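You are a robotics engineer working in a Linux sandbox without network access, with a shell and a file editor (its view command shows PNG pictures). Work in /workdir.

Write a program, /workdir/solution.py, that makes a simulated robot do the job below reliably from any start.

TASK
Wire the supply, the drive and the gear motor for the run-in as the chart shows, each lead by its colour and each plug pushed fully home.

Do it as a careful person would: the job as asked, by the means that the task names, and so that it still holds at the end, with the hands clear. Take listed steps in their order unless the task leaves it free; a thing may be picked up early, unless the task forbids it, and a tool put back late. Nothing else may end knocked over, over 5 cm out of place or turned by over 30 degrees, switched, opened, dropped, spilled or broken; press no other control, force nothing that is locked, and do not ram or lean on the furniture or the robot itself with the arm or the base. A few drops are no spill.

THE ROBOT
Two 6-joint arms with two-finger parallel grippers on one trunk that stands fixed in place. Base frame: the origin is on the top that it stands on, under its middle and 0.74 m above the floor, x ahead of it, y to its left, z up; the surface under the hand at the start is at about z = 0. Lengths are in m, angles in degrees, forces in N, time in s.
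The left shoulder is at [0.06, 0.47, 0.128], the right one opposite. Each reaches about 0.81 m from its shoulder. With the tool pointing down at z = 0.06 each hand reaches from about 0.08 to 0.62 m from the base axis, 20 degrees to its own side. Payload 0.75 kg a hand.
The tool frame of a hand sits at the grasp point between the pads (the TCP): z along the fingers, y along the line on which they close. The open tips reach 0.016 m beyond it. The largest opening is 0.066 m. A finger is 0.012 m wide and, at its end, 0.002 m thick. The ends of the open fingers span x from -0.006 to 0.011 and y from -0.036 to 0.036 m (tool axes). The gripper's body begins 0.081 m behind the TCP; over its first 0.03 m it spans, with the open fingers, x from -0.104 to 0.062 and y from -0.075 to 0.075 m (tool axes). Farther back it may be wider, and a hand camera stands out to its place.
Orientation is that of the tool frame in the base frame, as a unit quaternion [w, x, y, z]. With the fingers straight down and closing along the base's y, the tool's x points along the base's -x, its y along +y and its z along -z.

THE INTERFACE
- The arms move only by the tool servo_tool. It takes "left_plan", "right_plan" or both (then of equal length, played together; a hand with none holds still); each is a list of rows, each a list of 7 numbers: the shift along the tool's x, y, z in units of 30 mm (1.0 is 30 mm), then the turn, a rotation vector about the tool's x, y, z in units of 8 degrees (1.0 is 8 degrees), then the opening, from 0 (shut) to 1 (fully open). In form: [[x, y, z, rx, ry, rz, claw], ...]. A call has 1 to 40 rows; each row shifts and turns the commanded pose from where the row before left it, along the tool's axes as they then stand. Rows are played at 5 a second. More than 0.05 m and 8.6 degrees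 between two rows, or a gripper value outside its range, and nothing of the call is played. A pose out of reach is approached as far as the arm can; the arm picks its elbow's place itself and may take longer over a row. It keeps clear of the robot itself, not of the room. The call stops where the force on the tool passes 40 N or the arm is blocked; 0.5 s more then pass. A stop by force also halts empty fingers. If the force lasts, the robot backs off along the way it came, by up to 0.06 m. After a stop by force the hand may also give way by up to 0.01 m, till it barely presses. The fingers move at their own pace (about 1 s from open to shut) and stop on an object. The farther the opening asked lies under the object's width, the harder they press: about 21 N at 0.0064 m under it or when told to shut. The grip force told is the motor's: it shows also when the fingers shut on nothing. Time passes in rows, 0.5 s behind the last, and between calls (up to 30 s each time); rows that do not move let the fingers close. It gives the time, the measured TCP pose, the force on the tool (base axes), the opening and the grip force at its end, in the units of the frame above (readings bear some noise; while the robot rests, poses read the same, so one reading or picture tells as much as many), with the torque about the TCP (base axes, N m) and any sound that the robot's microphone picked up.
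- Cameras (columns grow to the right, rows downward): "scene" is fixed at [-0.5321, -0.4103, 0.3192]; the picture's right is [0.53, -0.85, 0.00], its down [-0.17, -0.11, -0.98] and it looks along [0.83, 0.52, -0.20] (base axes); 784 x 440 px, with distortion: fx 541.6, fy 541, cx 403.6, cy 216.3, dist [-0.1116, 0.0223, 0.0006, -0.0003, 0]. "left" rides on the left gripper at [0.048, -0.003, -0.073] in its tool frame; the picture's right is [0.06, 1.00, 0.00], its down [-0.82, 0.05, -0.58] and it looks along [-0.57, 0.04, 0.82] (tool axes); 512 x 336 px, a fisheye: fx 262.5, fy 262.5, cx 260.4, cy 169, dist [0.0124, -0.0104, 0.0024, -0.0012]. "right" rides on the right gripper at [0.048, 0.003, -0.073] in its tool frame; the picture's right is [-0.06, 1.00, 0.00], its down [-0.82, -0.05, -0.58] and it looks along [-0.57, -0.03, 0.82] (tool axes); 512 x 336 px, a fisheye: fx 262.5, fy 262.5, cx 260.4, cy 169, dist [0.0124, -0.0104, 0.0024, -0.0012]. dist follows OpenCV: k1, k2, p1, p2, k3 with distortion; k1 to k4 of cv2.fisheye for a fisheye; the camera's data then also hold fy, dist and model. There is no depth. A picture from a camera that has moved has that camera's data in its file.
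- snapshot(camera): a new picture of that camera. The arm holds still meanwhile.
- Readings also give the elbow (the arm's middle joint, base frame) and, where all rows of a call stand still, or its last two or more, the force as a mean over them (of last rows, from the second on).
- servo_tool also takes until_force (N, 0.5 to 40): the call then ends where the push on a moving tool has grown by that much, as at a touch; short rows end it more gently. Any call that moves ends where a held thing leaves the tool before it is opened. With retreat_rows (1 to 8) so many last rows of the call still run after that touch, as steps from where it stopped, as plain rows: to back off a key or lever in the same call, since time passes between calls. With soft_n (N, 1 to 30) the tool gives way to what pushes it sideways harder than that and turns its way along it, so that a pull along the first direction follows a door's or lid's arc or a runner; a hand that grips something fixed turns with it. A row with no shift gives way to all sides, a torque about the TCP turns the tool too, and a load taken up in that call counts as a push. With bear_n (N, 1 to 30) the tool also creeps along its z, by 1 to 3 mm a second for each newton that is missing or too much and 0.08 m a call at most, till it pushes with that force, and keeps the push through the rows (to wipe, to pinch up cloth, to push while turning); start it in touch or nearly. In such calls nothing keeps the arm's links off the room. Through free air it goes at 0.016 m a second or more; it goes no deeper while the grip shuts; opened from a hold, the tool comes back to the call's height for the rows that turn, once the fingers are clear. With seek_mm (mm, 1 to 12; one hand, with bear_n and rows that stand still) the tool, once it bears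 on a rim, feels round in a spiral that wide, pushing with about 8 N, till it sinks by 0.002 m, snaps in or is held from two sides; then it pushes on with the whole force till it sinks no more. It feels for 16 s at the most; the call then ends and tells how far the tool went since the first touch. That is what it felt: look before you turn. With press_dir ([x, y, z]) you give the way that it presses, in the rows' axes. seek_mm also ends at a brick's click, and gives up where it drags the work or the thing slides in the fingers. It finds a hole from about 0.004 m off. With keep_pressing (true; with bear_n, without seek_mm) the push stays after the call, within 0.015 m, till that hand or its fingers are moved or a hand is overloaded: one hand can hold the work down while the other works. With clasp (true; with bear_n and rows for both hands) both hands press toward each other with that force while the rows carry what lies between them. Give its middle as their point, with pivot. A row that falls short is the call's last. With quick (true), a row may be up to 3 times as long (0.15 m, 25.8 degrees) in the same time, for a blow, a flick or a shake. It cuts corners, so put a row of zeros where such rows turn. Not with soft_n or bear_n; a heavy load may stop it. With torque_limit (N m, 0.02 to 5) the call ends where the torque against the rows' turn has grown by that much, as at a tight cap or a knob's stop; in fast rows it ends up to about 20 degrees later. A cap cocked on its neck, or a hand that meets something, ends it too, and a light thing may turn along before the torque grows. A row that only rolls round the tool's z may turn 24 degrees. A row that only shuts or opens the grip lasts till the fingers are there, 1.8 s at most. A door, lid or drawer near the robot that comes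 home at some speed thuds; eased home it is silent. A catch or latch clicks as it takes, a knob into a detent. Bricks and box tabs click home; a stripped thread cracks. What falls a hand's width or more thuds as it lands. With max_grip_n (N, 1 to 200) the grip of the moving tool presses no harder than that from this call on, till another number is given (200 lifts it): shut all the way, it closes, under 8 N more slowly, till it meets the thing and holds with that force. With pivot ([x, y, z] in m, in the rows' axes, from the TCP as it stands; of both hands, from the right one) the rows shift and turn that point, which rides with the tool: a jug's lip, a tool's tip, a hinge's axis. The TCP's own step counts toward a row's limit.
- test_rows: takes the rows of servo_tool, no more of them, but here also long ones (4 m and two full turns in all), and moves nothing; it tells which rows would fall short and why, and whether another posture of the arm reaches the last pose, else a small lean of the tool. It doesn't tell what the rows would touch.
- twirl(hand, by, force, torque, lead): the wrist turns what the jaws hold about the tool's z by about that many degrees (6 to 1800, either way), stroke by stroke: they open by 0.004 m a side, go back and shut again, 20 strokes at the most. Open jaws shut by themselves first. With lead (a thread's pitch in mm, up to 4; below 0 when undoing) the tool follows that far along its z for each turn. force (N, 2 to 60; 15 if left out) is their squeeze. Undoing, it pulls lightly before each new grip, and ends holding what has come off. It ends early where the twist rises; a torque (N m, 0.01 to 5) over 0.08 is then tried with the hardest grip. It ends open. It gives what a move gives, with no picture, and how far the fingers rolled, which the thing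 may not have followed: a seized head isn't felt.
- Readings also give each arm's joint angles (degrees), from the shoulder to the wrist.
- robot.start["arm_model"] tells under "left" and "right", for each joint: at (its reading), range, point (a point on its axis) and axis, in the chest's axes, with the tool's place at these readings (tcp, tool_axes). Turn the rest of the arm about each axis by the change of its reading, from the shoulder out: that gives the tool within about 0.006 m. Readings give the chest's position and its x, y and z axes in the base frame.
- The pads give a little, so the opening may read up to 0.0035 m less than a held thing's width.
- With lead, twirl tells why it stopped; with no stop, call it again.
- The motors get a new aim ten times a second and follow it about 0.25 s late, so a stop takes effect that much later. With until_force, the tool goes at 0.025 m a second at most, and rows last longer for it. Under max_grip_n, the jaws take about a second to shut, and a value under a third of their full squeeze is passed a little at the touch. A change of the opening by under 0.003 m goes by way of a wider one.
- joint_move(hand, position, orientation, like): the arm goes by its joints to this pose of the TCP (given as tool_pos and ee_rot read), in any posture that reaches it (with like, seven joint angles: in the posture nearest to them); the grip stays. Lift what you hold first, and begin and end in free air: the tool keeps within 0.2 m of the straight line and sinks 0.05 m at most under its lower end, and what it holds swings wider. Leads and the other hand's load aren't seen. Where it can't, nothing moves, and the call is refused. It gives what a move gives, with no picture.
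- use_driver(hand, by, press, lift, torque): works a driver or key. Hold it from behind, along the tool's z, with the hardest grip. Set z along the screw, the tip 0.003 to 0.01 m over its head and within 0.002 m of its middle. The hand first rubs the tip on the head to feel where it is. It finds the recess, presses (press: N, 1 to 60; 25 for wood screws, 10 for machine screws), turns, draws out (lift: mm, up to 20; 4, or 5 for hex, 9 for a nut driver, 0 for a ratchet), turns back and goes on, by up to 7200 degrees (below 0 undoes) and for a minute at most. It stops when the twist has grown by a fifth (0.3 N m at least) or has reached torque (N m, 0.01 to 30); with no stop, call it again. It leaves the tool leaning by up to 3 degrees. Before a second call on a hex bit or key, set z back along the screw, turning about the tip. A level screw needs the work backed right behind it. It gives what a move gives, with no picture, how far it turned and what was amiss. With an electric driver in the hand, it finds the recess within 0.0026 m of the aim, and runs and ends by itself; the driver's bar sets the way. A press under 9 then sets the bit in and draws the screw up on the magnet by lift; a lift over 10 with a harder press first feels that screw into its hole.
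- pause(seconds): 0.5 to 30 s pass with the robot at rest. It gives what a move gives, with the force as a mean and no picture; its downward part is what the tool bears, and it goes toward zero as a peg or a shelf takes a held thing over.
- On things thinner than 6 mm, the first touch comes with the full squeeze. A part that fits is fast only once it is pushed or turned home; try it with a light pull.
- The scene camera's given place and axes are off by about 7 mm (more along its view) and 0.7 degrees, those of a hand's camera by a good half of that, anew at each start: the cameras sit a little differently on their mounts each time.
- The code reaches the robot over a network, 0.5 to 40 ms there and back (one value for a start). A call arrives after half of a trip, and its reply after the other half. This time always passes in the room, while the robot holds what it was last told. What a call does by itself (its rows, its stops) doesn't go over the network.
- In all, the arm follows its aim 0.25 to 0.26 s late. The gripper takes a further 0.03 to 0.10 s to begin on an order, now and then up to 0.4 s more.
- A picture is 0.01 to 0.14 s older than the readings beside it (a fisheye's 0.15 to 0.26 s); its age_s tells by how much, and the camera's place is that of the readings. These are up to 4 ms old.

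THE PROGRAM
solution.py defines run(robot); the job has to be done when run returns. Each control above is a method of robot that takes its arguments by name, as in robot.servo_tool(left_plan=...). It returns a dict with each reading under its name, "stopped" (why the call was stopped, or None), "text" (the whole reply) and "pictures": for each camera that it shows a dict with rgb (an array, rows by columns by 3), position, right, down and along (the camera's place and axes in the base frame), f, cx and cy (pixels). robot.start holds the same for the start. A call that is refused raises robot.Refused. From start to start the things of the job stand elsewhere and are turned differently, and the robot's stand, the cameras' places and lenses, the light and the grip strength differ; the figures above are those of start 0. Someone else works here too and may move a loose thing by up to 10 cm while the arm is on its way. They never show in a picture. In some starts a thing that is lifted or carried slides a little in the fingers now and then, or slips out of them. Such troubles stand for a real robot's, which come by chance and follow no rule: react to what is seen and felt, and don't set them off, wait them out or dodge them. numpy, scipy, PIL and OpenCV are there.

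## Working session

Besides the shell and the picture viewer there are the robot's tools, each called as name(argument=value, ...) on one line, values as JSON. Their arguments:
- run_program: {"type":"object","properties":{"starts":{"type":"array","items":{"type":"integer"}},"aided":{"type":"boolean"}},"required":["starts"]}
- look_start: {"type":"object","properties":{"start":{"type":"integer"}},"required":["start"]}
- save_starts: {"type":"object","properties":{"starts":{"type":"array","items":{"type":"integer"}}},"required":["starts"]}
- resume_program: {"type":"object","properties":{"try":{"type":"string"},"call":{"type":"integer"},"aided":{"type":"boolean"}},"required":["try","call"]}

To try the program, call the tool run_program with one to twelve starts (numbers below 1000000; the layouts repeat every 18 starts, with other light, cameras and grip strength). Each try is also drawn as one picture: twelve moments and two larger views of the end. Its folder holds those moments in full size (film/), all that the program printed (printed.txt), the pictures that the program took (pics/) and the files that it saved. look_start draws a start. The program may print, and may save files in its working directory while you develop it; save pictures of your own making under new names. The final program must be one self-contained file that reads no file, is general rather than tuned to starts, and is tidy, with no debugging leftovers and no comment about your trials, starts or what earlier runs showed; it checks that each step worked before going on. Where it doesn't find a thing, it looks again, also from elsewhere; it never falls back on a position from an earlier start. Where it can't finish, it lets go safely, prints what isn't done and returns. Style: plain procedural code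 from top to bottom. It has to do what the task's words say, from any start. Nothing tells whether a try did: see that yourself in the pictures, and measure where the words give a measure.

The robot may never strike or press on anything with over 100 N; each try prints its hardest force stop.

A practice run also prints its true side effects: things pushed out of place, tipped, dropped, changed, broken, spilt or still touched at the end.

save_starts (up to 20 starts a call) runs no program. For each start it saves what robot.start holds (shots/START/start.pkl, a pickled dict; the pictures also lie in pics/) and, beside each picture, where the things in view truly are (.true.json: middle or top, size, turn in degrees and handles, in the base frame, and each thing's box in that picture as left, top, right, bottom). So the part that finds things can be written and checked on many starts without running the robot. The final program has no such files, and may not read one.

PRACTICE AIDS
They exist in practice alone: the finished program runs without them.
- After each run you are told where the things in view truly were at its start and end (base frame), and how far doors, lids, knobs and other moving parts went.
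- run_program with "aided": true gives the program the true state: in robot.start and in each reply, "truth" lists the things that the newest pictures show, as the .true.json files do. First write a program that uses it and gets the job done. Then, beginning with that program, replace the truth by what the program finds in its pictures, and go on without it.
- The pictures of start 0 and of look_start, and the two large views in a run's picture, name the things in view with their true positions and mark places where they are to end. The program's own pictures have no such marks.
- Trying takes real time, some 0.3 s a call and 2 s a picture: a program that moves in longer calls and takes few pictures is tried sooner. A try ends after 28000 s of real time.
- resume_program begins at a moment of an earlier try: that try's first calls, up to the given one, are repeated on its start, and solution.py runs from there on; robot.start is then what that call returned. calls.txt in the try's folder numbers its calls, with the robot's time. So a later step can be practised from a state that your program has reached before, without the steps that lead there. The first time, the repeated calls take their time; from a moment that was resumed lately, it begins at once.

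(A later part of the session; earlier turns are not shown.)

```bash
cd /workdir; cat src/g_start.py src/h_find.py
```

```text
# ---------------------------------------------------------------- getting ready

def new_job(robot):
    job = {"robot": robot, "views": [], "plugged": [], "bench": None, "heard": "", "working": None, "failed": [], "steps": 0,
           "chart": dict(CHART), "map": {}, "lying": {}, "expected": {}, "setbacks": dict.fromkeys(COLOURS, 0)}
    for colour in COLOURS:
        forget(job, colour)
    for hand in HANDS:
        job[hand] = {"errors": np.zeros(18), "lag": np.zeros((2, 6)), "claw": 1.0, "fingers": None, "unsure": True, "load": []}
    take_reading(job, robot.start)
    for hand in HANDS:
        job[hand]["mount"] = compose(invert(forward(hand, job[hand]["q"])), given_camera(robot.start["pictures"][hand]))
    return job


def assume_bench(job, place):
    job["bench"] = job["rough bench"] = place
    for hand in HANDS:
        job[hand]["footing"] = footing(hand, place, job[hand]["errors"])


def own_side(job, hand):
    """1 where the arm stands at the left end of the row of sockets, -1 at the right end."""
    return np.sign(apply(invert(bench_pose(job["bench"])), shoulder(hand))[1])


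def learn_arm(job, hand):
    """Look at the sockets from several sides, to learn how the arm and its camera truly stand."""
    side, views = own_side(job, hand), []
    for x, y, z, heading, pitch in CALIBRATION_POSES:
        known = sum(len(view["discs"]) for view in views) >= 6
        margin = 0.02 if known else 0.045
        goal = nearest_posture(job, hand, (x, side * y, z), side * heading, pitch, FULL_OPENING, margin)
        if goal is None or not go(job, hand, goal, FULL_OPENING, margin):
            continue
        view = look(job, hand)
        view.update(discs=disc_edges(view, camera_of(job, view), 16 if known else 45), survey=z > 0.12)
        views.append(view)
        job["views"].append(view)
        if len(views) > 2:
            job[hand]["fingers"] = finger_edges(job, views)
        calibrate(job)
    for view in views:
        view["open"] = finger_distance(job, view)
        view["discs"] = disc_edges(view, camera_of(job, view), 6)
    calibrate(job)
    return sum(len(view["discs"]) for view in views) >= 8


def get_ready(job):
    """Find the sockets, learn both arms on them and find the leads; False if the sockets are not found."""
    place = find_bench(job["robot"].start["pictures"]["scene"])
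    if place is None:
        return False
    assume_bench(job, place)
    for hand in HANDS:
        work_with(job, hand)
        learn_arm(job, hand)
    for view in job["views"]:
        if view["survey"]:
            notice(job, view)
    return True


CHART = {"red": ("24 V", "+"), "black": ("0 V", "-"), "orange": ("MOTOR", "motor POWER"), "green": ("ENCODER", "motor ENCODER")}
CALIBRATION_POSES = ((-0.1, 0.17, 0.19, 0, 0), (-0.1, 0.03, 0.15, 0, 8), (-0.09, 0.12, 0.1, -50, 5), (-0.06, 0.04, 0.075, 0, 15),
                     (-0.1, 0.12, 0.1, 50, 5), (-0.075, 0.24, 0.08, 0, 22), (-0.14, 0.25, 0.2, 0, -15), (-0.12, 0.08, 0.2, 0, -20))


# ---------------------------------------------------------------- finding the leads

def on_map(layer, points):
    return sample(layer, (points[..., 1::-1] - MAP_GRID[0, 0, 1::-1]) / MAP_CELL)


def in_sight(job, view, camera, points):
    """Which points near the bench the view shows from above, with nothing in the way."""
    seen = apply(invert(camera), points)
    pixels, sight = project(view, seen), camera[0] - points
    shown = inside(view, pixels, 2) & (unit(seen)[..., 2] > 0.3) & (unit(sight)[..., 2] > 0.5)
    shown[shown] = sample(view["open"], pixels[shown]) > 2
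    for rise in (0.0, 0.018, 0.036, 0.046, 0.07, 0.095, 0.14):
        between = points[shown] + sight[shown] * np.minimum(rise / sight[shown][:, 2:], 1)
        shown[shown] = np.minimum(box_distance(between, standing_boxes(job)), robot_distance(apply(bench_pose(job["bench"]), between))) > 0.002
    return shown


def overhead(view, camera, shown, height):
    """The view as from straight above at this height: how much each shown cell of the map has each lead's colour."""
    colours = np.zeros(MAP_GRID.shape)
    colours[shown] = sample(view["image"], project(view, apply(invert(camera), MAP_GRID[shown] + [0, 0, height])))
    layers = {colour: lead_likeness(colours, colour) * shown for colour in COLOURS}
    value = colours.max(axis=-1)
    dark_line = ramp(value / (ndimage.grey_closing(value, 6) + 1), 0.8, 0.64) * ndimage.minimum_filter(shown, 5)
    coloured = ndimage.maximum_filter(np.max([layers[colour] for colour in COLOURS if colour != "black"], axis=0), 4)
    layers["black"] = np.maximum(layers["black"], dark_line) * (1 - ramp(coloured, 0.1, 0.5))
    return layers


def lying(place, heading, height):
    return np.r_[place[:2], height], rot_z(heading)


def heading_of(pose):
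    return np.degrees(np.arctan2(pose[1][1, 0], pose[1][0, 0]))


def middle_of(plug):
    return apply(plug, [-BODY_LENGTH / 2, 0, 0])


def roll_of(pose):
    return np.degrees(np.arctan2(pose[1][2, 1], pose[1][2, 2]))


def on_edge(plug, roll):
    """A plug at the same place on the bench, rolled by this angle."""
    height = LYING_HEIGHT * abs(rot_x(roll)[1, 1:]).sum()
    return np.r_[plug[0][:2], height], rot_z(heading_of(plug)) @ rot_x(roll)


def shell_match(view, camera, plug):
    """How well the bare metal ahead of the green plug agrees with an oblong shell at this pose."""
    corners = list(itertools.product((0, PIN_LENGTH["green"]), *[(half, -half) for half in BOX_SHELL]))
    pixels = np.round(8 * project(view, apply(compose(invert(camera), plug), corners))).astype(np.int32)
    mask = cv2.fillPoly(np.zeros(view["open"].shape, np.uint8), [cv2.convexHull(pixels)], 1, shift=3)
    warmth = view["image"][..., 0] / (view["image"][..., 2] + 1)
    bare = 1 - ndimage.maximum_filter(np.maximum(likeness(view["image"], "green"), ramp(warmth, 1.2, 1.4)), 3)
    around = warmth[(cv2.dilate(mask, np.ones((25, 25))) > 0) & (bare > 0.9)]
    return np.sum((ramp(warmth - np.median(around), 0.04, 0.14) - 0.5) * bare * mask) if len(around) else 0.0


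def fit_lying(view, camera, colour, plug):
    """The pose of a plug on the bench and how well it fits.  The square green one may lie on an edge or on its side."""
    flat, share = fit_plug(view, colour, camera, on_edge(plug, 0), [0.005, 0.005, 0.0003, 0.1, 0.5, 8], (8, 4, 3))
    fits = [(on_edge(flat, 0), share)]
    if colour != "green" or np.linalg.norm(camera[0] - plug[0]) > 0.19:
        return fits[0]
    for roll in (0, -25, 25, 45):
        start = moved(on_edge(flat, roll), (camera[0] - flat[0]) * [1, 1, 0] * 0.00006 * abs(roll) / camera[0][2])
        pose, share = fit_plug(view, colour, camera, start, [0.004, 0.004, 0.001, 10, 5, 8], (8, 5, 3, 3))
        roll = wrap(4 * roll_of(pose)) / 4
        fits.append((on_edge(pose, roll * (abs(roll) > 12)), share - 0.05))
    pose, share = max(fits, key=lambda fit: fit[1])
    other, sight = rolled(pose, -np.copysign(90, roll_of(pose))), apply(invert(on_edge(pose, 0)), camera[0])
    from_above = abs(sight[1]) < 0.45 * sight[2] and inside(view, project(view, apply(invert(camera), pose[0])), 25)
    return other if from_above and shell_match(view, camera, other) > max(40, 0.92 * shell_match(view, camera, pose)) else pose, share


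def plugs_in(view, camera, colour, layer):
    """The plugs of a colour in a view, as thick patches with a cable leaving them, each with how well it fits."""
    mask = cv2.morphologyEx((layer > 0.5).astype(np.uint8), cv2.MORPH_CLOSE, np.ones((3, 3)))
    thickness = ndimage.gaussian_filter(cv2.distanceTransform(mask, cv2.DIST_L2, 5), 1.0) * MAP_CELL
    thickness[ndimage.maximum_filter(thickness, 21) > 0.016] = 0
    headings, plugs = np.arange(0, 360, 5), []
    ways = np.array([rot_z(heading)[:, 0] for heading in headings])
    for _ in range(5):
        peak, thick = MAP_GRID.reshape(-1, 3)[thickness.argmax()], thickness.max()
        if thick < 0.0052:
            break
        middle = MAP_GRID[(np.linalg.norm(MAP_GRID - peak, axis=-1) < 0.022) & (thickness > 0.65 * thick)].mean(axis=0)
        thickness[np.minimum(*np.linalg.norm([MAP_GRID - middle, MAP_GRID - peak], axis=-1)) < 0.02] = 0
        tails = on_map(layer, middle - ways[:, None] * np.linspace(0.02, 0.034, 8)[:, None]).mean(axis=1)
        tails = ndimage.gaussian_filter1d(tails, 1.0, mode="wrap")
        best = np.flatnonzero((tails == ndimage.maximum_filter1d(tails, 9, mode="wrap")) & (tails > max(0.25, 0.6 * tails.max())))
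        fits = [fit_lying(view, camera, colour, lying(middle + ways[k] * BODY_LENGTH / 2, headings[k], LYING_HEIGHT))
                for k in best[:3]]
        plugs += [(plug, share * ramp(on_map(layer, apply(plug, TAIL_POINTS)).mean(), 0.2, 0.6)) for plug, share in fits]
    return distinct([(plug, share) for plug, share in plugs if share > 0.5])


def distinct(plugs):
    """Of the plugs that share a place, the one that fits best; the best come first."""
    kept = []
    for plug, share in sorted(plugs, key=lambda fit: -fit[1]):
        if all(np.linalg.norm(middle_of(plug) - middle_of(other)) > 0.035 for other, _ in kept):
            kept.append((plug, share))
    return kept


def notice(job, view):
    """Bring the map of the cables and the list of the lying plugs up to date with a view.

    A wired lead hangs in the air, at no certain height, so it is drawn wide.
    """
    camera = camera_of(job, view)
    shown = in_sight(job, view, camera, MAP_GRID + [0, 0, ARC_HEIGHT])
    layers = overhead(view, camera, shown, ARC_HEIGHT)
    for colour in wired(job):
        arc = layers[colour] * (abs(beyond_arc(job, colour, MAP_GRID)) < 0.06)
        job["map"][colour][shown] = ndimage.maximum_filter(ramp(arc, 0.4, 0.8), 7)[shown]
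    shown = in_sight(job, view, camera, MAP_GRID + [0, 0, LYING_HEIGHT])
    cables, layers = (overhead(view, camera, shown, height) for height in (CABLE_RADIUS, LYING_HEIGHT))
    for colour in (colour for colour in COLOURS if open_sockets(job, colour)):
        job["map"][colour][shown] = cables[colour][shown]
        still = [(plug, share * (1 - 0.3 * on_map(1.0 * shown, apply(plug, BODY_POINTS)).min())) for plug, share in job["lying"][colour]
                 if on_map(shown * (1 - layers[colour]), apply(plug, BODY_POINTS)).mean() < 0.5]
        job["lying"][colour] = distinct(plugs_in(view, camera, colour, layers[colour]) + still)


def open_sockets(job, colour):
    return [name for name in job["chart"][colour] if name not in job["plugged"]]


def forget(job, colour):
    job["map"][colour], job["lying"][colour] = np.zeros(MAP_GRID.shape[:2]), []


def cable_spots(job, colour):
    """Poses on straight, bare stretches of a cable, each with how clear it lies."""
    layers = job["map"]
    crowd = np.max([layers[each] for each in COLOURS], axis=0)
    offsets = np.stack(np.meshgrid(*[np.arange(-7, 8) * MAP_CELL] * 2, indexing="ij"), axis=-1)
    scores = []
    for heading in range(0, 180, 10):
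        along, across = np.moveaxis(abs(offsets @ rot_z(heading)[:2, :2]), -1, 0)
        line = ramp(along, 0.012, 0.01) * ramp(across, 0.002, 0.0)
        flanks = ramp(along, 0.009, 0.007) * ramp(abs(across - 0.009), 0.003, 0.002)
        scores.append(cv2.filter2D(layers[colour], -1, line / line.sum()) - 1.5 * cv2.filter2D(crowd, -1, flanks / flanks.sum()))
    score, headings, spots = np.max(scores, axis=0), 10 * np.argmax(scores, axis=0), []
    while score.max() > 0.35:
        cell = np.unravel_index(np.argmax(score), score.shape)
        spots.append((lying(MAP_GRID[cell], headings[cell], CABLE_RADIUS), score[cell]))
        score[max(cell[0] - 4, 0):cell[0] + 5, max(cell[1] - 4, 0):cell[1] + 5] = 0
    return spots


def free_plugs(job, colour):
    return [plug for plug, _ in job["lying"][colour][:len(open_sockets(job, colour))]]


def socket_for(job, colour, plug):
    """The left end of a lead goes to its left socket, so that the cable makes no loop."""
    names = sorted(open_sockets(job, colour), key=lambda name: SOCKETS[name][1])
    others = [middle_of(other) for other in free_plugs(job, colour) if other is not plug]
    outward = middle_of(plug) - others[0] if others else plug[1][:, 0]
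    return names[-1 if outward[1] > 0 else 0]


def next_socket(job, colour):
    return max(open_sockets(job, colour), key=lambda name: abs(SOCKETS[name][1]))


def next_plugs(job, colour):
    """The plugs of a lead that may go in now: that for the outer socket first, unless it keeps failing."""
    return [plug for plug in free_plugs(job, colour)
            if socket_for(job, colour, plug) == next_socket(job, colour) or job["setbacks"][colour] >= PATIENCE]


def survey(job, colour):
    """Look down on the bench from one place after another, the likeliest first, until a lead's free plugs are found."""
    near = expected_place(job, colour)
    places = [(rank + abs(middle - near[0]) / 0.06 + abs(own_side(job, hand) * y - near[1]) / 0.1 + 0.5 * (hand != job["working"]),
               hand, x, y, z, heading, pitch) for hand in HANDS for rank, middle, x, y, z, heading, pitch in SURVEY_POSES]
    for tried, (_, hand, x, y, z, heading, pitch) in enumerate(sorted(places)[:5 + 3 * job["setbacks"][colour]]):
        if len(free_plugs(job, colour)) == len(open_sockets(job, colour)) or (tried > 1 and next_plugs(job, colour)):
            return
        work_with(job, hand)
        side = own_side(job, hand)
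        goal = nearest_posture(job, hand, (x, side * y, z), side * heading, pitch, FULL_OPENING, 0.02)
        if goal is not None and go(job, hand, goal, FULL_OPENING):
            notice(job, look(job, hand))
            note("survey", hand, x, y, pitch, [(middle_of(plug)[:2].round(3).tolist(), round(heading_of(plug)), round(roll_of(plug)), round(float(share), 2)) for plug, share in job["lying"][colour]])


def expected_place(job, colour):
    return job["expected"].get(colour, before_socket(next_socket(job, colour)))


def hidden_plug(job, colour):
    """Where a plug that was not made out most likely lies: where its lead is thickest, near the place expected."""
    score = ndimage.gaussian_filter(job["map"][colour], 2.5) - np.linalg.norm(MAP_GRID - expected_place(job, colour), axis=-1)
    known = [middle_of(plug) for plug in free_plugs(job, colour)]
    for place in known + [socket_place(name) * [1, 1, 0] for name in job["plugged"]]:
        score[np.linalg.norm(MAP_GRID - place, axis=-1) < 0.05] = -np.inf
    place = MAP_GRID.reshape(-1, 3)[score.argmax()]
    way = min((place - spot[0] for spot, _ in cable_spots(job, colour)), key=lambda way: abs(np.linalg.norm(way) - 0.05), default=place)
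    return lying(place + unit(way) * BODY_LENGTH / 2, np.degrees(np.arctan2(way[1], way[0])), LYING_HEIGHT)


def crowding(job, colour, points):
    """How much of these places the other leads cover."""
    return np.max([on_map(job["map"][other], points) for other in COLOURS if other != colour], axis=0).mean()


def before_socket(name):
    return socket_place(name) - [0.06, 0, 0]


def beyond_arc(job, colour, place):
    """How far a place lies outside the half ellipse in which a lead hangs once both its plugs are in; inside, below 0."""
    ends, place = [SOCKETS[name][1] for name in job["chart"][colour]], np.asarray(place)
    radius, half = CABLE_LENGTH / np.pi, abs(ends[0] - ends[1]) / 2
    out = np.minimum(place[..., 0] + BODY_LENGTH + RELIEF_LENGTH, 0) / np.sqrt(2 * radius ** 2 - half ** 2)
    return (np.hypot(out, (place[..., 1] - np.mean(ends)) / half) - 1) * radius


def wired(job):
    return [colour for colour in COLOURS if not open_sockets(job, colour)]


def under_arcs(job, colours, place):
    """How much (0 to 1) the arc of one of these leads hangs in the way of fingers at a place."""
    return max([ramp(abs(beyond_arc(job, colour, place)), 0.04, 0.018) for colour in colours], default=0.0)


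def across_arcs(job, place, goal):
    """Whether the arc of a wired lead hangs between two places."""
    return any(beyond_arc(job, colour, place) * beyond_arc(job, colour, goal) < 0 for colour in wired(job))


CABLE_LENGTH = 0.31
PATIENCE = 5
ARC_HEIGHT = 0.03
MAP_CELL = 0.002
MAP_GRID = np.stack(np.meshgrid(np.arange(-0.34, 0.008, MAP_CELL), np.arange(-0.5, 0.5, MAP_CELL), 0.0, indexing="ij"), axis=-1)[:, :, 0]
TAIL_POINTS = np.linspace([-0.033, 0, 0], [-0.044, 0, 0], 5)
BODY_POINTS = np.linspace([-0.005, -0.004, 0], [-0.025, 0.004, 0], 5)
SURVEY_POSES = ((0, -0.09, -0.11, 0.21, 0.19, 0, 0), (0, -0.09, -0.11, 0.06, 0.19, 0, 0), (0, -0.18, -0.14, 0.25, 0.2, 0, -20),
                (0, -0.18, -0.13, 0.1, 0.2, 0, -20), (1.5, -0.1, -0.05, 0.2, 0.16, 0, -20), (1.5, -0.1, -0.05, 0.06, 0.16, 0, -20),
                (1.5, -0.06, -0.08, 0.33, 0.17, 0, 0), (3, -0.12, -0.12, 0.1, 0.14, -50, 0), (3, -0.12, -0.12, 0.2, 0.14, 40, 0),
                (3, -0.26, -0.2, 0.2, 0.2, 0, -25))
```

```bash
cd /workdir; cat src/i_pick.py
```

```text
# ---------------------------------------------------------------- choosing a grip

def on_bench(pose, cable):
    """The pose, raised or lowered so that the fingertips stand just above the bench as they hold."""
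    width, gap = (2 * CABLE_RADIUS, -0.0005) if cable else (0.018, 0.001)
    lowest = min(apply(pose, FINGERTIPS + [0, side * width / 2, 0])[:, 2].min() for side in (1, -1))
    up = [0, 0, 1] - pose[1][:, 1] * pose[1][2, 1]
    return moved(pose, up / up[2] * (gap - lowest))


def grip_pose(grip):
    """The tool's pose with its pads on both sides of the grip's spot."""
    axes = grip["spot"][1] @ rot_z(grip["swing"]) @ rot_x(grip["roll"]) @ tool_axes(0, grip["pitch"])
    return on_bench((grip["spot"][0] - axes @ PAD, axes), grip["cable"])


def backed_off(pose, distance):
    return moved(pose, -distance * pose[1][:, 2])


def held_pose(pose, grip, opening=None):
    """Where in the tool's frame a lying plug comes to sit as the fingers shut on it at this pose.

    The square plug may stay caught by its edges, as the opening then tells.
    """
    plug, across = grip["plug"], pose[1][:, 1]
    flat = unit(across * [1, 1, 0])
    middle = middle_of(plug) - flat * (across @ (middle_of(plug) - pose[0])) / (across @ flat)
    along = np.cross(flat, [0, 0, 1])
    held = middle + along * BODY_LENGTH / 2, np.c_[along, across, np.cross(along, across)]
    if grip["colour"] == "green":
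        askew = roll_of(plug) - roll_of(held)
        held = rolled(held, askew if opening is None else np.copysign(np.interp(opening, *EDGE_GRIPS), askew))
    return compose(invert(pose), held)


def stretch(job, hand, place):
    """A cost for working far from the shoulder, where the arm is soft."""
    return max(0, np.linalg.norm(place - apply(job[hand]["footing"], shoulder(hand))) - 0.45) / 0.1


def crowd_cost(job, colour, spot, swing, width):
    """A cost for other leads between the fingers or under them."""
    frame = spot[0], rot_z(heading_of(spot) + swing)
    crowd = [crowding(job, colour, apply(frame, [[x, side * (width + y), 0] for x in (-0.009, -0.002, 0.005) for y in reach]))
             for reach in ((-width, 0.002, 0.005), (0.007, 0.01)) for side in (1, -1)]
    return 8 * max(crowd[:2]) + max(crowd)


def grips_on(job, colour, plug, spot, cable, swings, pitches, rolls):
    """Ways to take hold of a spot, each with a cost for being askew, crowded or tried in vain before."""
    width = 0.002 if cable else plug[0][2]
    for swing in swings:
        crowd, askew = crowd_cost(job, colour, spot, swing, width), abs(wrap(2 * swing)) / 2
        opening = 2 * width + (0.009 if crowd > 0.15 else 0.016) + 0.0003 * askew
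        for hand, pitch, roll in itertools.product(HANDS, pitches, rolls):
            grip = {"hand": hand, "colour": colour, "plug": plug, "spot": spot, "cable": cable, "width": width, "opening": opening,
                    "swing": swing, "pitch": pitch, "roll": roll, "last roll": roll, "socket": None, "crowd": crowd}
            place, axes = grip_pose(grip)
            again = sum(0.7 + 2.0 * (np.trace(axes.T @ failed[1]) > 2.95) for failed in job["failed"]
                        if np.linalg.norm(failed[0] - place) < 0.012)
            grip["cost"] = (crowd + 5 * under_arcs(job, wired(job), spot[0]) + again + stretch(job, hand, place)
                            + askew / 15 + abs(pitch - pitches[0]) / 20 + (roll / 15) ** 2
                            + (colour == "green") * (2.0 if cable else abs(roll) / 15))
            yield grip


def within_reach(job, grip, pose, margin=0.004):
    """Joint angles for gripping at this pose if the hand can come in along its fingers, else None."""
    q = feasible(job, grip["hand"], pose, grip["opening"], margin)
    above = None if q is None else feasible(job, grip["hand"], backed_off(pose, APPROACH), grip["opening"], 2 * margin)
    return q if above is not None and abs(above - q).max() < 60 else None


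def serves_socket(job, grip, name):
    """Whether the hand can take the plug with this grip and bring it home without winding up its cable."""
    hand, pose = grip["hand"], grip_pose(grip)
    q = within_reach(job, grip, pose)
    for tilt, opening in () if q is None else ((-2.5, 0.0), (2.5, 0.0), (0.0, None)):
        held = shifted(held_pose(pose, grip, opening), np.array([0, 0, 0, 0, tilt, 0]))
        entry = entry_for(job, hand, grip["colour"], name, held, 0.003)
        if entry is None or abs(wound_heading(job, hand, q) - wound_heading(job, hand, entry[1])) > 165:
            return False
    return q is not None


def body_grips(job, colour, plug, swings, pitches, rolls):
    return list(grips_on(job, colour, plug, (middle_of(plug), plug[1]), False, swings, pitches, rolls))


def is_caught(job, colour, plug):
    """Whether the last plug of a lead lies in another's arc, which its cable would hook on the way to the socket."""
    names = open_sockets(job, colour)
    return len(names) == 1 and any(beyond_arc(job, other, middle_of(plug)) < 0 < beyond_arc(job, other, before_socket(names[0]))
                                   for other in wired(job))


def on_its_side(plug):
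    return abs(roll_of(plug)) > 30


def plugging_grip(job, colour):
    """The best grip that takes a plug of this lead straight to its socket, or None."""
    grips, dearest = [], 4.5 + 1.5 * max(0, job["setbacks"][colour] - PATIENCE)
    for plug in (plug for plug in next_plugs(job, colour) if not on_its_side(plug)):
        name = socket_for(job, colour, plug)
        for grip in body_grips(job, colour, plug, (0, 8, -8, 16, -16), PITCHES, (0, 5, -5, 11, -11, 18, -18)):
            cost = grip["cost"] + stretch(job, grip["hand"], socket_place(name)) + 5 * is_caught(job, colour, plug)
            if cost < dearest:
                grips.append(dict(grip, socket=name, cost=cost))
    return next((grip for grip in sorted(grips, key=lambda grip: grip["cost"]) if serves_socket(job, grip, grip["socket"])), None)


def unrolling(job, grip):
    """A grip on the cable by a plug that lies on its side, made to roll the plug back as it is laid down.

    A lead twists as its other end is turned toward the sockets, which tells the way back.
    """
    plug, left = grip["plug"], max(job["chart"][grip["colour"]], key=lambda name: SOCKETS[name][1])
    back = -np.sign(roll_of(plug)) if abs(roll_of(plug)) < 75 else 1 if socket_for(job, grip["colour"], plug) == left else -1
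    along = np.sign((grip["spot"][1] @ rot_z(grip["swing"]))[:, 0] @ plug[1][:, 0])
    cost = grip["cost"] - (grip["roll"] / 15) ** 2 - abs(grip["roll"]) / 10 + 3 * (along * back * grip["roll"] > 0)
    return {**grip, "cost": cost, "last roll": grip["roll"] - np.copysign(68, grip["roll"])}


def shifting_grip(job, colour):
    """The best grip, on a plug or on the cable near it, for laying that plug in a better place; or None."""
    grips, spots, seen = [], cable_spots(job, colour), next_plugs(job, colour)
    swings, rolls = (0, 180, 20, -20, 160, -160, 38, -38, 142, -142), (0, 10, -10, 20, -20, 28, -28)
    for plug in seen or [hidden_plug(job, colour)]:
        goal = before_socket(socket_for(job, colour, plug))
        found = body_grips(job, colour, plug, swings, (10, -5, 25, 38), rolls[:5]) if seen and not on_its_side(plug) else []
        for spot, score in spots:
            apart = np.linalg.norm(spot[0] - apply(plug, [-BODY_LENGTH - RELIEF_LENGTH, 0, 0]))
            if 0.008 < apart < 0.14:
                found += [dict(grip, cost=grip["cost"] + 2 - score + apart / 0.03)
                          for grip in grips_on(job, colour, plug, spot, True, swings, (0, 15, 30), rolls)]
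            if 0.006 < apart < 0.06 and on_its_side(plug):
                found += [unrolling(job, dict(grip, cost=grip["cost"] - score + apart / 0.02))
                          for grip in grips_on(job, colour, plug, spot, True, swings[:2], (0, 15), (34, -34, 28, -28))]
        caught = is_caught(job, colour, plug)
        grips += [dict(grip, cost=grip["cost"] + 8 * (caught and across_arcs(job, grip["spot"][0], goal))) for grip in found]
    grips.sort(key=lambda grip: grip["cost"])
    reachable = (grip for grip in grips if within_reach(job, grip, grip_pose(grip)) is not None)
    return next((grip for grip in itertools.islice(reachable, 15) if resting_pose(job, grip) is not None), None)


def waiting_cost(job, colour, name, plug):
    """How poor a place it is for a plug to lie in until it is taken to this socket."""
    middle = middle_of(plug)
    by_robot = ramp(robot_distance(apply(bench_pose(job["bench"]), middle)), 0.075, 0.04)
    return (abs(middle[0] + 0.11) / 0.05 + abs(middle[1] - SOCKETS[name][1]) / 0.12 + 3 * by_robot
            + 12 * crowding(job, colour, apply(plug, ROOM_POINTS)) + 5 * under_arcs(job, wired(job), middle))


def resting_pose(job, grip):
    """The tool's pose for laying the gripped end down in the open, where a hand can take it to its socket; or None."""
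    colour, hand, pose = grip["colour"], grip["hand"], grip_pose(dict(grip, roll=grip["last roll"]))
    name = socket_for(job, colour, grip["plug"])
    start = joints_for(job, hand, grip_pose(grip))
    plug = grip["plug"][0], rot_z(wrap(2 * grip["swing"]) / 2) @ grip["plug"][1]
    plug = on_edge(plug, 0) if grip["cable"] else plug
    anchors = [before_socket(other) for other in job["chart"][colour] if other in job["plugged"]]
    others = [other for other in COLOURS if other != colour]
    options = []
    for x, y, heading in itertools.product((-0.08, -0.1, -0.12, -0.14, -0.16), np.arange(-0.3, 0.31, 0.03), range(-90, 91, 30)):
        target = lying(np.array([x, y]) + rot_z(heading)[:2, 0] * BODY_LENGTH / 2, heading, LYING_HEIGHT)
        way = np.linalg.norm(middle_of(target) - middle_of(plug))
        if way > 0.025 and all(np.linalg.norm(apply(target, [-0.06, 0, 0]) - anchor) < 0.24 for anchor in anchors):
            cost = (waiting_cost(job, colour, name, target) + way / 0.1 + abs(wrap(heading - heading_of(grip["plug"]))) / 50
                    + abs(heading) / 150 + 3 * under_arcs(job, others, (x, y)) + 6 * across_arcs(job, pose[0], (x, y)))
            options.append((cost, target))
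    for _, target in sorted(options, key=lambda option: option[0])[:80]:
        rest = on_bench(compose(compose(target, invert(plug)), pose), grip["cable"])
        q = within_reach(job, grip, rest)
        if (q is not None and abs(wound_heading(job, hand, q) - wound_heading(job, hand, start)) < 150
                and any(serves_socket(job, again, name) for again in body_grips(job, colour, target, (0,), PITCHES, (0,)))):
            return rest
    return None


# ---------------------------------------------------------------- picking up and laying down

def find_again(job, grip, view):
    """The grip, set right by a close view; None if the lead is no longer there."""
    notice(job, view)
    if grip["cable"]:
        spots = [(None, spot) for spot, _ in cable_spots(job, grip["colour"])]
    else:
        spots = [(plug, (middle_of(plug), plug[1])) for plug, _ in job["lying"][grip["colour"]]]
    for plug, spot in sorted(spots, key=lambda pair: np.linalg.norm(pair[1][0] - grip["spot"][0])):
        turned = wrap(heading_of(spot) - heading_of(grip["spot"]))
        turned = wrap(2 * turned) / 2 if grip["cable"] else turned
        if np.linalg.norm(spot[0] - grip["spot"][0]) < 0.012 and max(abs(turned), abs(roll_of(spot) - roll_of(grip["spot"]))) < 15:
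            return dict(grip, plug=plug or grip["plug"], spot=(spot[0], rot_z(turned) @ grip["spot"][1]))
    return None


def take_hold(job, grip):
    """Come down on the spot and shut the fingers; gives the grip as taken, or None where nothing is rightly held."""
    hand, colour = grip["hand"], grip["colour"]
    work_with(job, hand)
    job["failed"].append(grip_pose(grip))
    if not go(job, hand, joints_for(job, hand, backed_off(grip_pose(grip), APPROACH)), 0.044, 0.01):
        note("no way to the grip")
        return None
    grip = find_again(job, grip, look(job, hand))
    if grip is None or within_reach(job, grip, grip_pose(grip), -0.001) is None:
        note("not there" if grip is None else "no longer in reach", [(middle_of(plug)[:2].round(3).tolist(), round(heading_of(plug)), round(roll_of(plug)), round(float(share), 2)) for plug, share in job["lying"][colour]])
        return None
    if crowd_cost(job, colour, grip["spot"], grip["swing"], grip["width"]) > grip["crowd"] + 3:
        note("crowded", crowd_cost(job, colour, grip["spot"], grip["swing"], grip["width"]), grip["crowd"])
        return None
    if not slide(job, hand, backed_off(grip_pose(grip), 0.024), grip["opening"] + 0.004):
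        return None
    if not grip["cable"]:
        view = look(job, hand)
        plug, share = fit_lying(view, camera_of(job, view), colour, grip["plug"])
        note("close fit", round(share, 2), ((plug[0] - grip["plug"][0]) * 1000).round(1), round(heading_of(plug) - heading_of(grip["plug"]), 1))
        if share > 0.7 and on_its_side(plug):
            job["lying"][colour] = distinct([(plug, 1.1)] + job["lying"][colour])
            return None
        if share > 0.4:
            plug = on_edge(plug, roll_of(grip["plug"]))
            grip = dict(grip, plug=plug, spot=(middle_of(plug), plug[1]))
    if slide(job, hand, backed_off(grip_pose(grip), 0.006), grip["opening"]) and shut_on(job, grip):
        return grip
    let_go(job, hand, grip["opening"])
    return None


def shut_on(job, grip):
    """Shut the fingers at the bench, or ever higher for a cable that hangs in the air; True if they hold."""
    hand = grip["hand"]
    for rise in (0.0, 0.014, 0.028, 0.042) if grip["cable"] else (0.0,):
        if not slide(job, hand, moved(grip_pose(grip), [0, 0, rise]), 0.016 if rise else None, rest=3 if rise else 1, learn=0.0):
            break
        send(job, hand, [], 0.0, rest=5)
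        note("shut", rise, job[hand]["opening"], ((tool(job, hand)[0] - grip_pose(grip)[0]) * 1000).round(1))
        if job[hand]["opening"] > 0.0008:
            return holds(job, grip)
    return False


def holds(job, grip):
    squarely = grip["socket"] and not (grip["colour"] == "green" and abs(grip["roll"]) > 5)
    low, high = (0.0008, 0.008) if grip["cable"] else (0.012, 0.0164 if squarely else 0.022)
    return low < job[grip["hand"]]["opening"] < high


def let_go(job, hand, opening):
    """Ease off, open the fingers and draw them away."""
    if job[hand]["unsure"]:
        take_over(job, hand, 0.0)
    follow(job, hand, [job[hand]["q"]], learn=0.0)
    send(job, hand, [], opening, rest=4)
    draw_back(job, hand)


def draw_back(job, hand):
    place, axes = tool(job, hand)
    for way in (-axes[:, 2], np.array([0, 0, 1.0]), unit([-1, 0, 2])):
        pose = place + way * max(0.045, (CARRY_HEIGHT - place[2]) / way[2]), axes
        if feasible(job, hand, pose, job[hand]["opening"], 0.002) is not None:
            return slide(job, hand, pose)
    return False


def lay_down(job, grip, pose):
    hand = grip["hand"]
    if go(job, hand, joints_for(job, hand, backed_off(pose, APPROACH)), margin=0.008):
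        slide(job, hand, moved(pose, [0, 0, 0.001]), learn=0.0)
    let_go(job, hand, grip["opening"] + 0.004)


FINGERTIPS = np.array([[-0.002, 0.0, 0.0152], [0.0085, 0.0, 0.0162]])
PAD = np.array([0.003, 0.0, 0.0105])
PITCHES = (19, 25, 30, 14)
EDGE_GRIPS = ((0.0153, 0.0162, 0.0173, 0.0191, 0.0203, 0.0208), (0, 5, 10, 20, 30, 40))
APPROACH = 0.06
CARRY_HEIGHT = 0.085
ROOM_POINTS = np.array([[x, y, 0] for x in np.arange(-0.04, 0.011, 0.005) for y in np.arange(-0.018, 0.019, 0.004)])
```

```bash
cd /workdir; cat src/j_insert.py src/k_run.py; cat dev/hook.py
```

```text
# ---------------------------------------------------------------- plugging in

def sharp_camera(job, view):
    """The camera's pose, set right by the discs that the view shows."""
    discs = disc_edges(view, camera_of(job, view), 8)
    if not discs:
        return camera_of(job, view)

    def residual(x):
        misses = disc_misses(view, camera_of(job, dict(view, q=view["q"] + x)), discs)
        return (misses + job[view["hand"]]["errors"][17]) / EDGE_NOISE

    return camera_of(job, dict(view, q=view["q"] + least_squares(residual, np.zeros(6), np.zeros(6), np.full(6, 0.1))))


def aim_pose(colour, name, held, roll, gap):
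    """The tool's pose that has the held plug square before a socket, the pin's tip this far from the face."""
    return compose((socket_place(name) - [gap + PIN_LENGTH[colour], 0, 0], rot_x(roll)), invert(held))


def entry_for(job, hand, colour, name, held, margin):
    """A roll of the held plug at which the hand can bring it home, with the joint angles there; or None."""
    for roll in (0,) if colour == "green" else (0, 10, -10, 20, -20, 30, -30, 40, -40):
        before = aim_pose(colour, name, held, roll, STAND_OFF)
        poses = aim_pose(colour, name, held, roll, -PIN_LENGTH[colour]), before, moved(before, [0, 0, 0.03])
        joints = [feasible(job, hand, pose, 0.024, margin) for pose in poses]
        if all(q is not None for q in joints) and np.ptp(joints, axis=0).max() < 40:
            return roll, joints[0]
    return None


def beside_disc(view, camera, name):
    """The view without the socket's disc, against which a plug of the same colour has no outline."""
    rim = project(view, apply(invert(camera), disc_rim(name, radius=DISC_RADIUS + 0.0015)))
    return dict(view, open=cv2.fillPoly(view["open"].copy(), [np.round(rim).astype(np.int32)], 0))


def see_held(job, grip, held, touching):
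    """The plug's pose in the hand, if it is made out, and how far the tip's true place is off the arm's reading.

    The plug is taken to sit as before unless it fits clearly better tilted, or slid away.
    """
    hand, colour = grip["hand"], grip["colour"]
    view = look(job, hand)
    camera = sharp_camera(job, view)
    view = beside_disc(view, camera, grip["socket"])
    true_tool = compose(camera, invert(camera_in_tool(job[hand])))
    fits, rise, roll = [], 0.0012 if touching else 0.0004, 2.0 if colour == "green" else 0.1
    for doubt, spread, reaches in ((0.0, [0.002, 0.0004, rise, roll, 0.4, 1], (6, 3, 3)),
                                   (0.1, [0.002, 0.0004, rise, roll, 5, 1], (7, 4, 3)),
                                   (0.2, [0.005, 0.0005, 0.002, 3 * roll, 12, 3], (14, 8, 4, 3))):
        plug, share = fit_plug(view, colour, camera, compose(true_tool, held), spread, reaches, touching)
        fits.append((share - doubt, compose(invert(true_tool), plug)))
        note("   held", round(share, 2), *show_held(fits[-1][1]))
        if share > 0.85:
            break
    share, held = max(fits, key=lambda fit: fit[0])
    tip = apply(held, [PIN_LENGTH[colour], 0, 0])
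    note("   tip", ((apply(true_tool, tip) - socket_place(grip["socket"])) * 1000).round(1), "off", ((apply(tool(job, hand), tip) - apply(true_tool, tip)) * 1000).round(1))
    return (held if share > 0.25 and holds(job, grip) else None), apply(tool(job, hand), tip) - apply(true_tool, tip)


def line_up(job, hand, pose, tip):
    """Creep up to a pose until the tip is in line with its place there."""
    for back in (0.003, 0.001, 0.0, 0.0, 0.0):
        if not follow(job, hand, [job[hand]["q"] + nudge_for(job, hand, moved(pose, [-back, 0, 0]), tip)], learn=0.35):
            return
        miss = apply(tool(job, hand), tip) - apply(pose, tip)
        if back < 0.002 and np.linalg.norm(miss[1:]) < 0.0004:
            return


def push_home(job, hand, pose, tip):
    """Push the tip in, counted from its pose at the face, until it bears up; gives its depth and if it snapped home."""
    already, lean, snapped = len(job["heard"]), np.zeros(3), False
    depth = command = (apply(tool(job, hand), tip) - apply(pose, tip))[0]
    while command < 0.045:
        command += 0.002 if snapped else 0.0035
        free = slide(job, hand, moved(pose, lean + [command, 0, 0]), learn=0.0)
        depth = (apply(tool(job, hand), tip) - apply(pose, tip))[0]
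        note("   push", round(command * 1000), ((apply(tool(job, hand), tip) - apply(pose, tip)) * 1000).round(1), job[hand]["force"], (lean * 1000).round(1))
        most_push, most_lead = (15, 0.015) if snapped else (12, 0.012) if depth < 0.0035 else (19, 0.026)
        snapped = "snap" in job["heard"][already:]
        if not free or -job[hand]["force"][0] > most_push or command - depth > most_lead:
            break
        if depth > 0.0025 and not snapped:
            lean -= (apply(tool(job, hand), PAD) - apply(pose, PAD)) * [0, 0.7, 0.7]
    return depth, snapped


def carry(job, hand, held, goal):
    job[hand]["load"] = [np.r_[apply(held, [x, 0, 0]), radius] for x, radius in ((0.008, 0.005), (-0.007, 0.008), (-0.03, 0.008))]
    arrived = go(job, hand, goal, margin=0.008)
    job[hand]["load"] = []
    return arrived


def dragged(end, start, goal):
    """The pose in which a lead's free end comes to lie as the cable is led from one place to another."""
    for place in np.linspace(start, goal, 8):
        apart = (end - place) * [1, 1, 0]
        end = place + unit(apart) * min(np.linalg.norm(apart), np.sqrt(LEASH ** 2 - place[2] ** 2) - 0.06)
    return lying(end + unit(apart) * BODY_LENGTH / 2, np.degrees(np.arctan2(apart[1], apart[0])), LYING_HEIGHT)


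def pull_through(job, grip, held, end):
    """Draw the lead out and up, so that its other end slides from under the rest and comes to lie before its socket.

    The cable leaves the held plug straight back.  Turned far while it hangs, it would roll the square plug over.
    """
    hand, colour = grip["hand"], grip["colour"]
    name = next(name for name in job["chart"][colour] if name != grip["socket"])
    start, own = middle_of(grip["plug"]), SOCKETS[grip["socket"]][1]
    side, options, behind = np.sign(own - SOCKETS[name][1]), [], [-0.115, 0, 0]
    above = [other for other in wired(job) if beyond_arc(job, other, np.linspace(start, end, 20)).min() < -0.005]
    below = [other for other in wired(job) if other not in above]
    for x, out, z, heading in itertools.product((-0.07, -0.1, -0.13), np.arange(0, 0.17, 0.02), np.arange(0.09, 0.27, 0.025), (78, 60, 40, 0)):
        plug = lying(np.array([x, own + side * out]) + rot_z(side * heading)[:2, 0] * BODY_LENGTH / 2, side * heading, z)
        trailing = dragged(end, apply(grip["plug"], behind), apply(plug, behind))
        caught = any(beyond_arc(job, other, middle_of(trailing)) * beyond_arc(job, other, before_socket(name)) < 0 for other in above)
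        propped = max(under_arcs(job, below, apply(trailing, [-back, 0, 0])) for back in (0.06, 0.09, 0.12))
        twist = abs(wrap(heading_of(trailing) + 180 - side * heading)) * z / (2.5 if colour == "green" else 15)
        options.append((waiting_cost(job, colour, name, trailing) + 5 * caught + 2.5 * propped + twist
                        + z / 0.25 + out / 0.3 + abs(x + 0.1) / 0.2, plug, trailing))
    for _, plug, trailing in sorted(options, key=lambda option: option[0]):
        goal = feasible(job, hand, compose(plug, invert(held)), 0.02, 0.02)
        if goal is not None and abs(wound_heading(job, hand, goal) - wound_heading(job, hand, job[hand]["q"])) < 180:
            note("pull", start[:2], "to", middle_of(plug), round(heading_of(plug)), "end", end[:2], "->", middle_of(trailing)[:2], round(heading_of(trailing)))
            job["expected"][colour] = middle_of(trailing)
            return carry(job, hand, held, goal)
    return True


def plug_in(job, grip, held):
    """Carry the held plug to its socket and push it home; True if it snapped in."""
    hand, colour, name = grip["hand"], grip["colour"], grip["socket"]
    entry = entry_for(job, hand, colour, name, held, 0.002) or entry_for(job, hand, colour, name, held, -0.003)
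    if entry is None:
        return False
    roll = entry[0]
    arrived = carry(job, hand, held, joints_for(job, hand, moved(aim_pose(colour, name, held, roll, STAND_OFF), [0, 0, 0.03])))
    checkpoint(job, grip=grip, held=held)
    for offset in SEARCH if arrived else ():
        if not (holds(job, grip) and slide(job, hand, aim_pose(colour, name, held, roll, STAND_OFF))):
            break
        held, off = see_held(job, grip, held, False)
        if held is None or entry_for(job, hand, colour, name, held, -0.004) is None:
            note("   lost, or no room to push")
            break
        tip = apply(held, [PIN_LENGTH[colour], 0, 0])
        pose = moved(aim_pose(colour, name, held, roll, 0), off + np.r_[0, offset])
        slide(job, hand, moved(pose, [-0.009, 0, 0]))
        line_up(job, hand, moved(pose, [-0.002, 0, 0]), tip)
        depth, snapped = push_home(job, hand, pose, tip)
        if snapped:
            return True
        held = see_held(job, grip, held, depth < 0.003)[0] or held
    return False


def plug_gap(job, view, colour, name):
    """How far the plug's body stands off its socket in a view; None where the socket holds no plug."""
    camera = sharp_camera(job, view)
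    home = socket_place(name), np.eye(3)
    plug, share = fit_plug(beside_disc(view, camera, name), colour, camera, home, [0.003, 0.0005, 0.0002, 3, 1, 2], (7, 4, 3))
    shown = lead_likeness(sample(view["image"], project(view, apply(compose(invert(camera), home), BODY_POINTS[2:]))), colour).mean()
    note("   home?", name, round(share, 2), round(shown, 2), ((plug[0] - socket_place(name)) * 1000).round(1), turn_of(plug[1]).round(1))
    return -plug[0][0] if share > 0.35 else 0.0 if shown > 0.5 else None


def confirm(job, colour, name):
    """Look at a socket, and press its plug home if it stands off; True if the plug is in."""
    hand = min(HANDS, key=lambda each: stretch(job, each, socket_place(name)) + 0.8 * (each != job["working"]))
    plug = lying(np.zeros(2), 0, LYING_HEIGHT)
    grip = {"colour": colour, "plug": plug, "spot": (middle_of(plug), plug[1]), "cable": False, "swing": 0, "pitch": 27, "roll": 0}
    held = held_pose(grip_pose(grip), grip)
    at_face, pressed = aim_pose(colour, name, held, 0, 0), False
    work_with(job, hand)
    for back in (0.05, 0.04, 0.06):
        above = feasible(job, hand, backed_off(moved(at_face, [PIN_LENGTH[colour], 0, 0]), back), 0.034, 0.002)
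        if above is None or not go(job, hand, above, 0.034, 0.008):
            continue
        gap = plug_gap(job, look(job, hand), colour, name)
        if gap is not None and gap < (0.003 if pressed else 0.0013):
            return True
        if gap is not None:
            pose, pressed = moved(at_face, [PIN_LENGTH[colour] - gap, 0, 0]), True
            if slide(job, hand, backed_off(pose, 0.006)) and slide(job, hand, pose):
                send(job, hand, [], 0.0, rest=5)
                push_home(job, hand, at_face, apply(held, [PIN_LENGTH[colour], 0, 0]))
            let_go(job, hand, 0.026)
    return False


STAND_OFF = 0.028
LEASH = 0.33
SEARCH = 0.0013 * np.array([(0, 0), (0, 0), (0, 1), (0, -1), (1, 0), (-1, 0)])


# ---------------------------------------------------------------- the job

def put_back(job, grip):
    """Lay a plug that did not go in back on the bench."""
    hand = grip["hand"]
    place, axes = tool(job, hand)
    slide(job, hand, (np.r_[min(place[0], -0.055), place[1:]], axes), learn=0.0)
    if job[hand]["opening"] < 0.001:
        let_go(job, hand, grip["opening"])
    else:
        draw_back(job, hand)
        lay_down(job, grip, resting_pose(job, grip) or grip_pose(grip))


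def work_on(job, grip):
    """Take one step with a lead: plug one end in, or lay it where it can be taken.  True if a plug went home."""
    note("GRIP", *show_grip(grip))
    colour, hand, name = grip["colour"], grip["hand"], grip["socket"]
    others = [(plug, 0.6) for plug in free_plugs(job, colour) if plug is not grip["plug"]]
    end = middle_of(others[0][0]) if others else apply(grip["plug"], [-CABLE_LENGTH - 0.06, 0, 0])
    job["expected"][colour] = middle_of(grip["plug"])
    grip = take_hold(job, grip)
    if grip is None:
        return False
    held = held_pose(tool(job, hand), grip, job[hand]["opening"])
    draw_back(job, hand)
    if not holds(job, grip):
        note("slipped")
        put_back(job, grip)
    elif name is None:
        rest = resting_pose(job, grip) or grip_pose(grip)
        note("lay down at", rest[0], tool_angles(rest[1]))
        lay_down(job, grip, rest)
    elif (len(open_sockets(job, colour)) == 1 or pull_through(job, grip, held, end)) and plug_in(job, grip, held):
        let_go(job, hand, 0.026)
        job["plugged"].append(name)
        job["setbacks"][colour] = 0
        check_plug(job, colour, name)
    else:
        put_back(job, grip)
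    forget(job, colour)
    if name not in job["plugged"]:
        job["lying"][colour], job["expected"][colour] = others, tool(job, hand)[0]
    return name in job["plugged"]


def check_plug(job, colour, name):
    if not confirm(job, colour, name):
        job["plugged"].remove(name)
        job["expected"].pop(colour, None)
        job["setbacks"][colour] += 1
        forget(job, colour)


def check_plugs(job):
    """Look at every plug that was put in; True if all are still home."""
    job["heard"], count = "", len(job["plugged"])
    for name in sorted(job["plugged"], key=lambda name: SOCKETS[name][1] * own_side(job, job["working"]), reverse=True):
        check_plug(job, SOCKETS[name][0], name)
    return len(job["plugged"]) == count


def unfinished(job):
    return [colour for colour in COLOURS if open_sockets(job, colour) and job["setbacks"][colour] < MOST_SETBACKS and job["steps"] < MOST_STEPS]


def hindrances(job, colour):
    """For each other lead, how much this one's arc would hang in the way of the plug that is to be taken next."""
    return {other: max([under_arcs(job, [colour], middle_of(plug)) for plug in next_plugs(job, other)], default=0.0)
            for other in unfinished(job) if other != colour}


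def reluctance(job, colour):
    """A begun lead comes first, then one that lies free, is in no other's way and need not climb over an arc later."""
    plugs = next_plugs(job, colour)
    crowded = min([12 * crowding(job, colour, apply(plug, ROOM_POINTS)) for plug in plugs], default=2.0)
    behind = ramp(np.mean([middle_of(plug)[0] for plug in free_plugs(job, colour)] or [0.0]), -0.11, -0.16)
    enclosed = sum(beyond_arc(job, colour, middle_of(plug)) < 0 for other in hindrances(job, colour) for plug in next_plugs(job, other))
    return (3 * sum(hindrances(job, colour).values()) + min(crowded, 2.0) + 0.4 * enclosed - 2 * behind - abs(SOCKETS[next_socket(job, colour)][1]) / 0.2
            + 0.7 * max(0, job["setbacks"][colour] - 1) - 5 * (len(open_sockets(job, colour)) == 1))


def wire_up(job):
    while unfinished(job):
        colour = min(unfinished(job), key=lambda each: reluctance(job, each))
        job["steps"] += 1
        checkpoint(job)
        note("== LEAD", colour, len(job["plugged"]), list(job["setbacks"].values()), {each: round(float(reluctance(job, each)), 1) for each in unfinished(job)})
        survey(job, colour)
        in_way = [other for other, amount in hindrances(job, colour).items() if amount > 0.7 and job["setbacks"][other] < 2]
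        if in_way and len(open_sockets(job, colour)) == 2:
            colour = in_way[0]
            grip = shifting_grip(job, colour)
        else:
            grip = plugging_grip(job, colour) or shifting_grip(job, colour)
        if grip is None:
            note("no grip for", colour)
            forget(job, colour)
        if grip is None or not work_on(job, grip):
            job["setbacks"][colour] += 1
        if "pop" in job["heard"]:
            check_plugs(job)


def run(robot):
    job = new_job(robot)
    if get_ready(job):
        wire_up(job)
        while not check_plugs(job):
            wire_up(job)
    for hand in HANDS:
        park(job, hand)
    for colour in COLOURS:
        for name in open_sockets(job, colour):
            print(f"Not done: the {colour} lead is not plugged into {name}.")


MOST_SETBACKS = 14
MOST_STEPS = 70


# ---- dev only
import pickle, time, traceback
np.set_printoptions(precision=4, suppress=True, linewidth=200)
LOG = []
LAST = {}
class Proxy:
    def __init__(s, robot):
        s.r = robot; s.start = robot.start; s.Refused = robot.Refused; s.n = 0
    def __getattr__(s, name):
        f = getattr(s.r, name)
        def call(**kw):
            s.n += 1
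            r = f(**kw)
            if r.get('truth'): LAST['truth'] = r['truth']
            if 'time' in r: LAST['time'] = r['time']
            if name != 'snapshot':
                LAST['reply'] = r
                if name != 'test_rows': LAST['moved'] = s.n
                LOG.append(('call', s.n, name, kw, {k: v for k, v in r.items() if k not in ('pictures', 'truth')}))
                odd = [k for k in r if 'reach' in k or 'sound' in k or 'hear' in k]
                if r.get('stopped') or odd: print('   !! call', s.n + LAST.get('n0', 0), r.get('stopped'), [(k, r[k]) for k in odd])
            LAST['n'] = s.n
            return r
        return call
_look = look
import copy
def note(*a): print('[%s]' % (LAST.get('n', 0) + LAST.get('n0', 0)), *a)
def show_held(pose):
    pose = compose((np.zeros(3), tool_axes(0)), pose)
    return (pose[0] * 1000).round(1), Rotation.from_matrix(pose[1]).as_euler('ZYX', degrees=True).round(1)
def show_grip(g):
    return g['hand'], g['colour'], g['socket'], 'cable' if g['cable'] else 'body', g['spot'][0][:2].round(3), round(heading_of(g['spot'])), 's/p/r', g['swing'], g['pitch'], g['roll'], g['last roll'] if g['last roll'] != g['roll'] else '', 'open %.3f cost %.1f' % (g['opening'], g['cost'])
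def state(job, full=False):
    st = {k: copy.deepcopy(v) for k, v in job.items() if k not in ('robot', 'views', 'map', *HANDS)}
    st['views'] = []
    if full: st['map'] = {c: m.astype(np.float32) for c, m in job['map'].items()}
    for h in HANDS: st[h] = {k: (bool(v) if k == 'fingers' else copy.deepcopy(v)) for k, v in job[h].items()}
    return st
def look(job, hand):
    LAST['truth'] = None
    v = _look(job, hand)
    v['n'] = LAST['n']
    LOG.append(('view', LAST['n'], v, state(job), LAST['truth']))
    LAST['job'] = job
    return v
def checkpoint(job, **extra):
    st = state(job, True); st.update(extra)
    n = LAST['moved'] + LAST.get('n0', 0)
    pickle.dump(st, open('check%d.pkl' % n, 'wb')); print('checkpoint', n)
def restore(robot, run, n):
    job = pickle.load(open('/workdir/runs/%s/check%d.pkl' % (run, n), 'rb')); job['robot'] = robot; LAST['n0'] = n
    take_reading(job, robot.start)
    return job
def dump():
    out = [(e[0], e[1], {k: x for k, x in e[2].items() if k not in ('image', 'open')}, *e[3:]) if e[0] == 'view' else e for e in LOG]
    if 'job' in LAST: out.append(('end', LAST['n'], state(LAST['job'])))
    pickle.dump(out, open('log.pkl', 'wb'))
_run = run
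def run(robot):
    t = time.process_time()
    try:
        _run(Proxy(robot))
    except Exception:
        print(traceback.format_exc()[-1500:])
    finally:
        dump(); print('cpu %.0f s, robot time %s, calls %s' % (time.process_time() - t, LAST.get('time'), LAST.get('n')))
```

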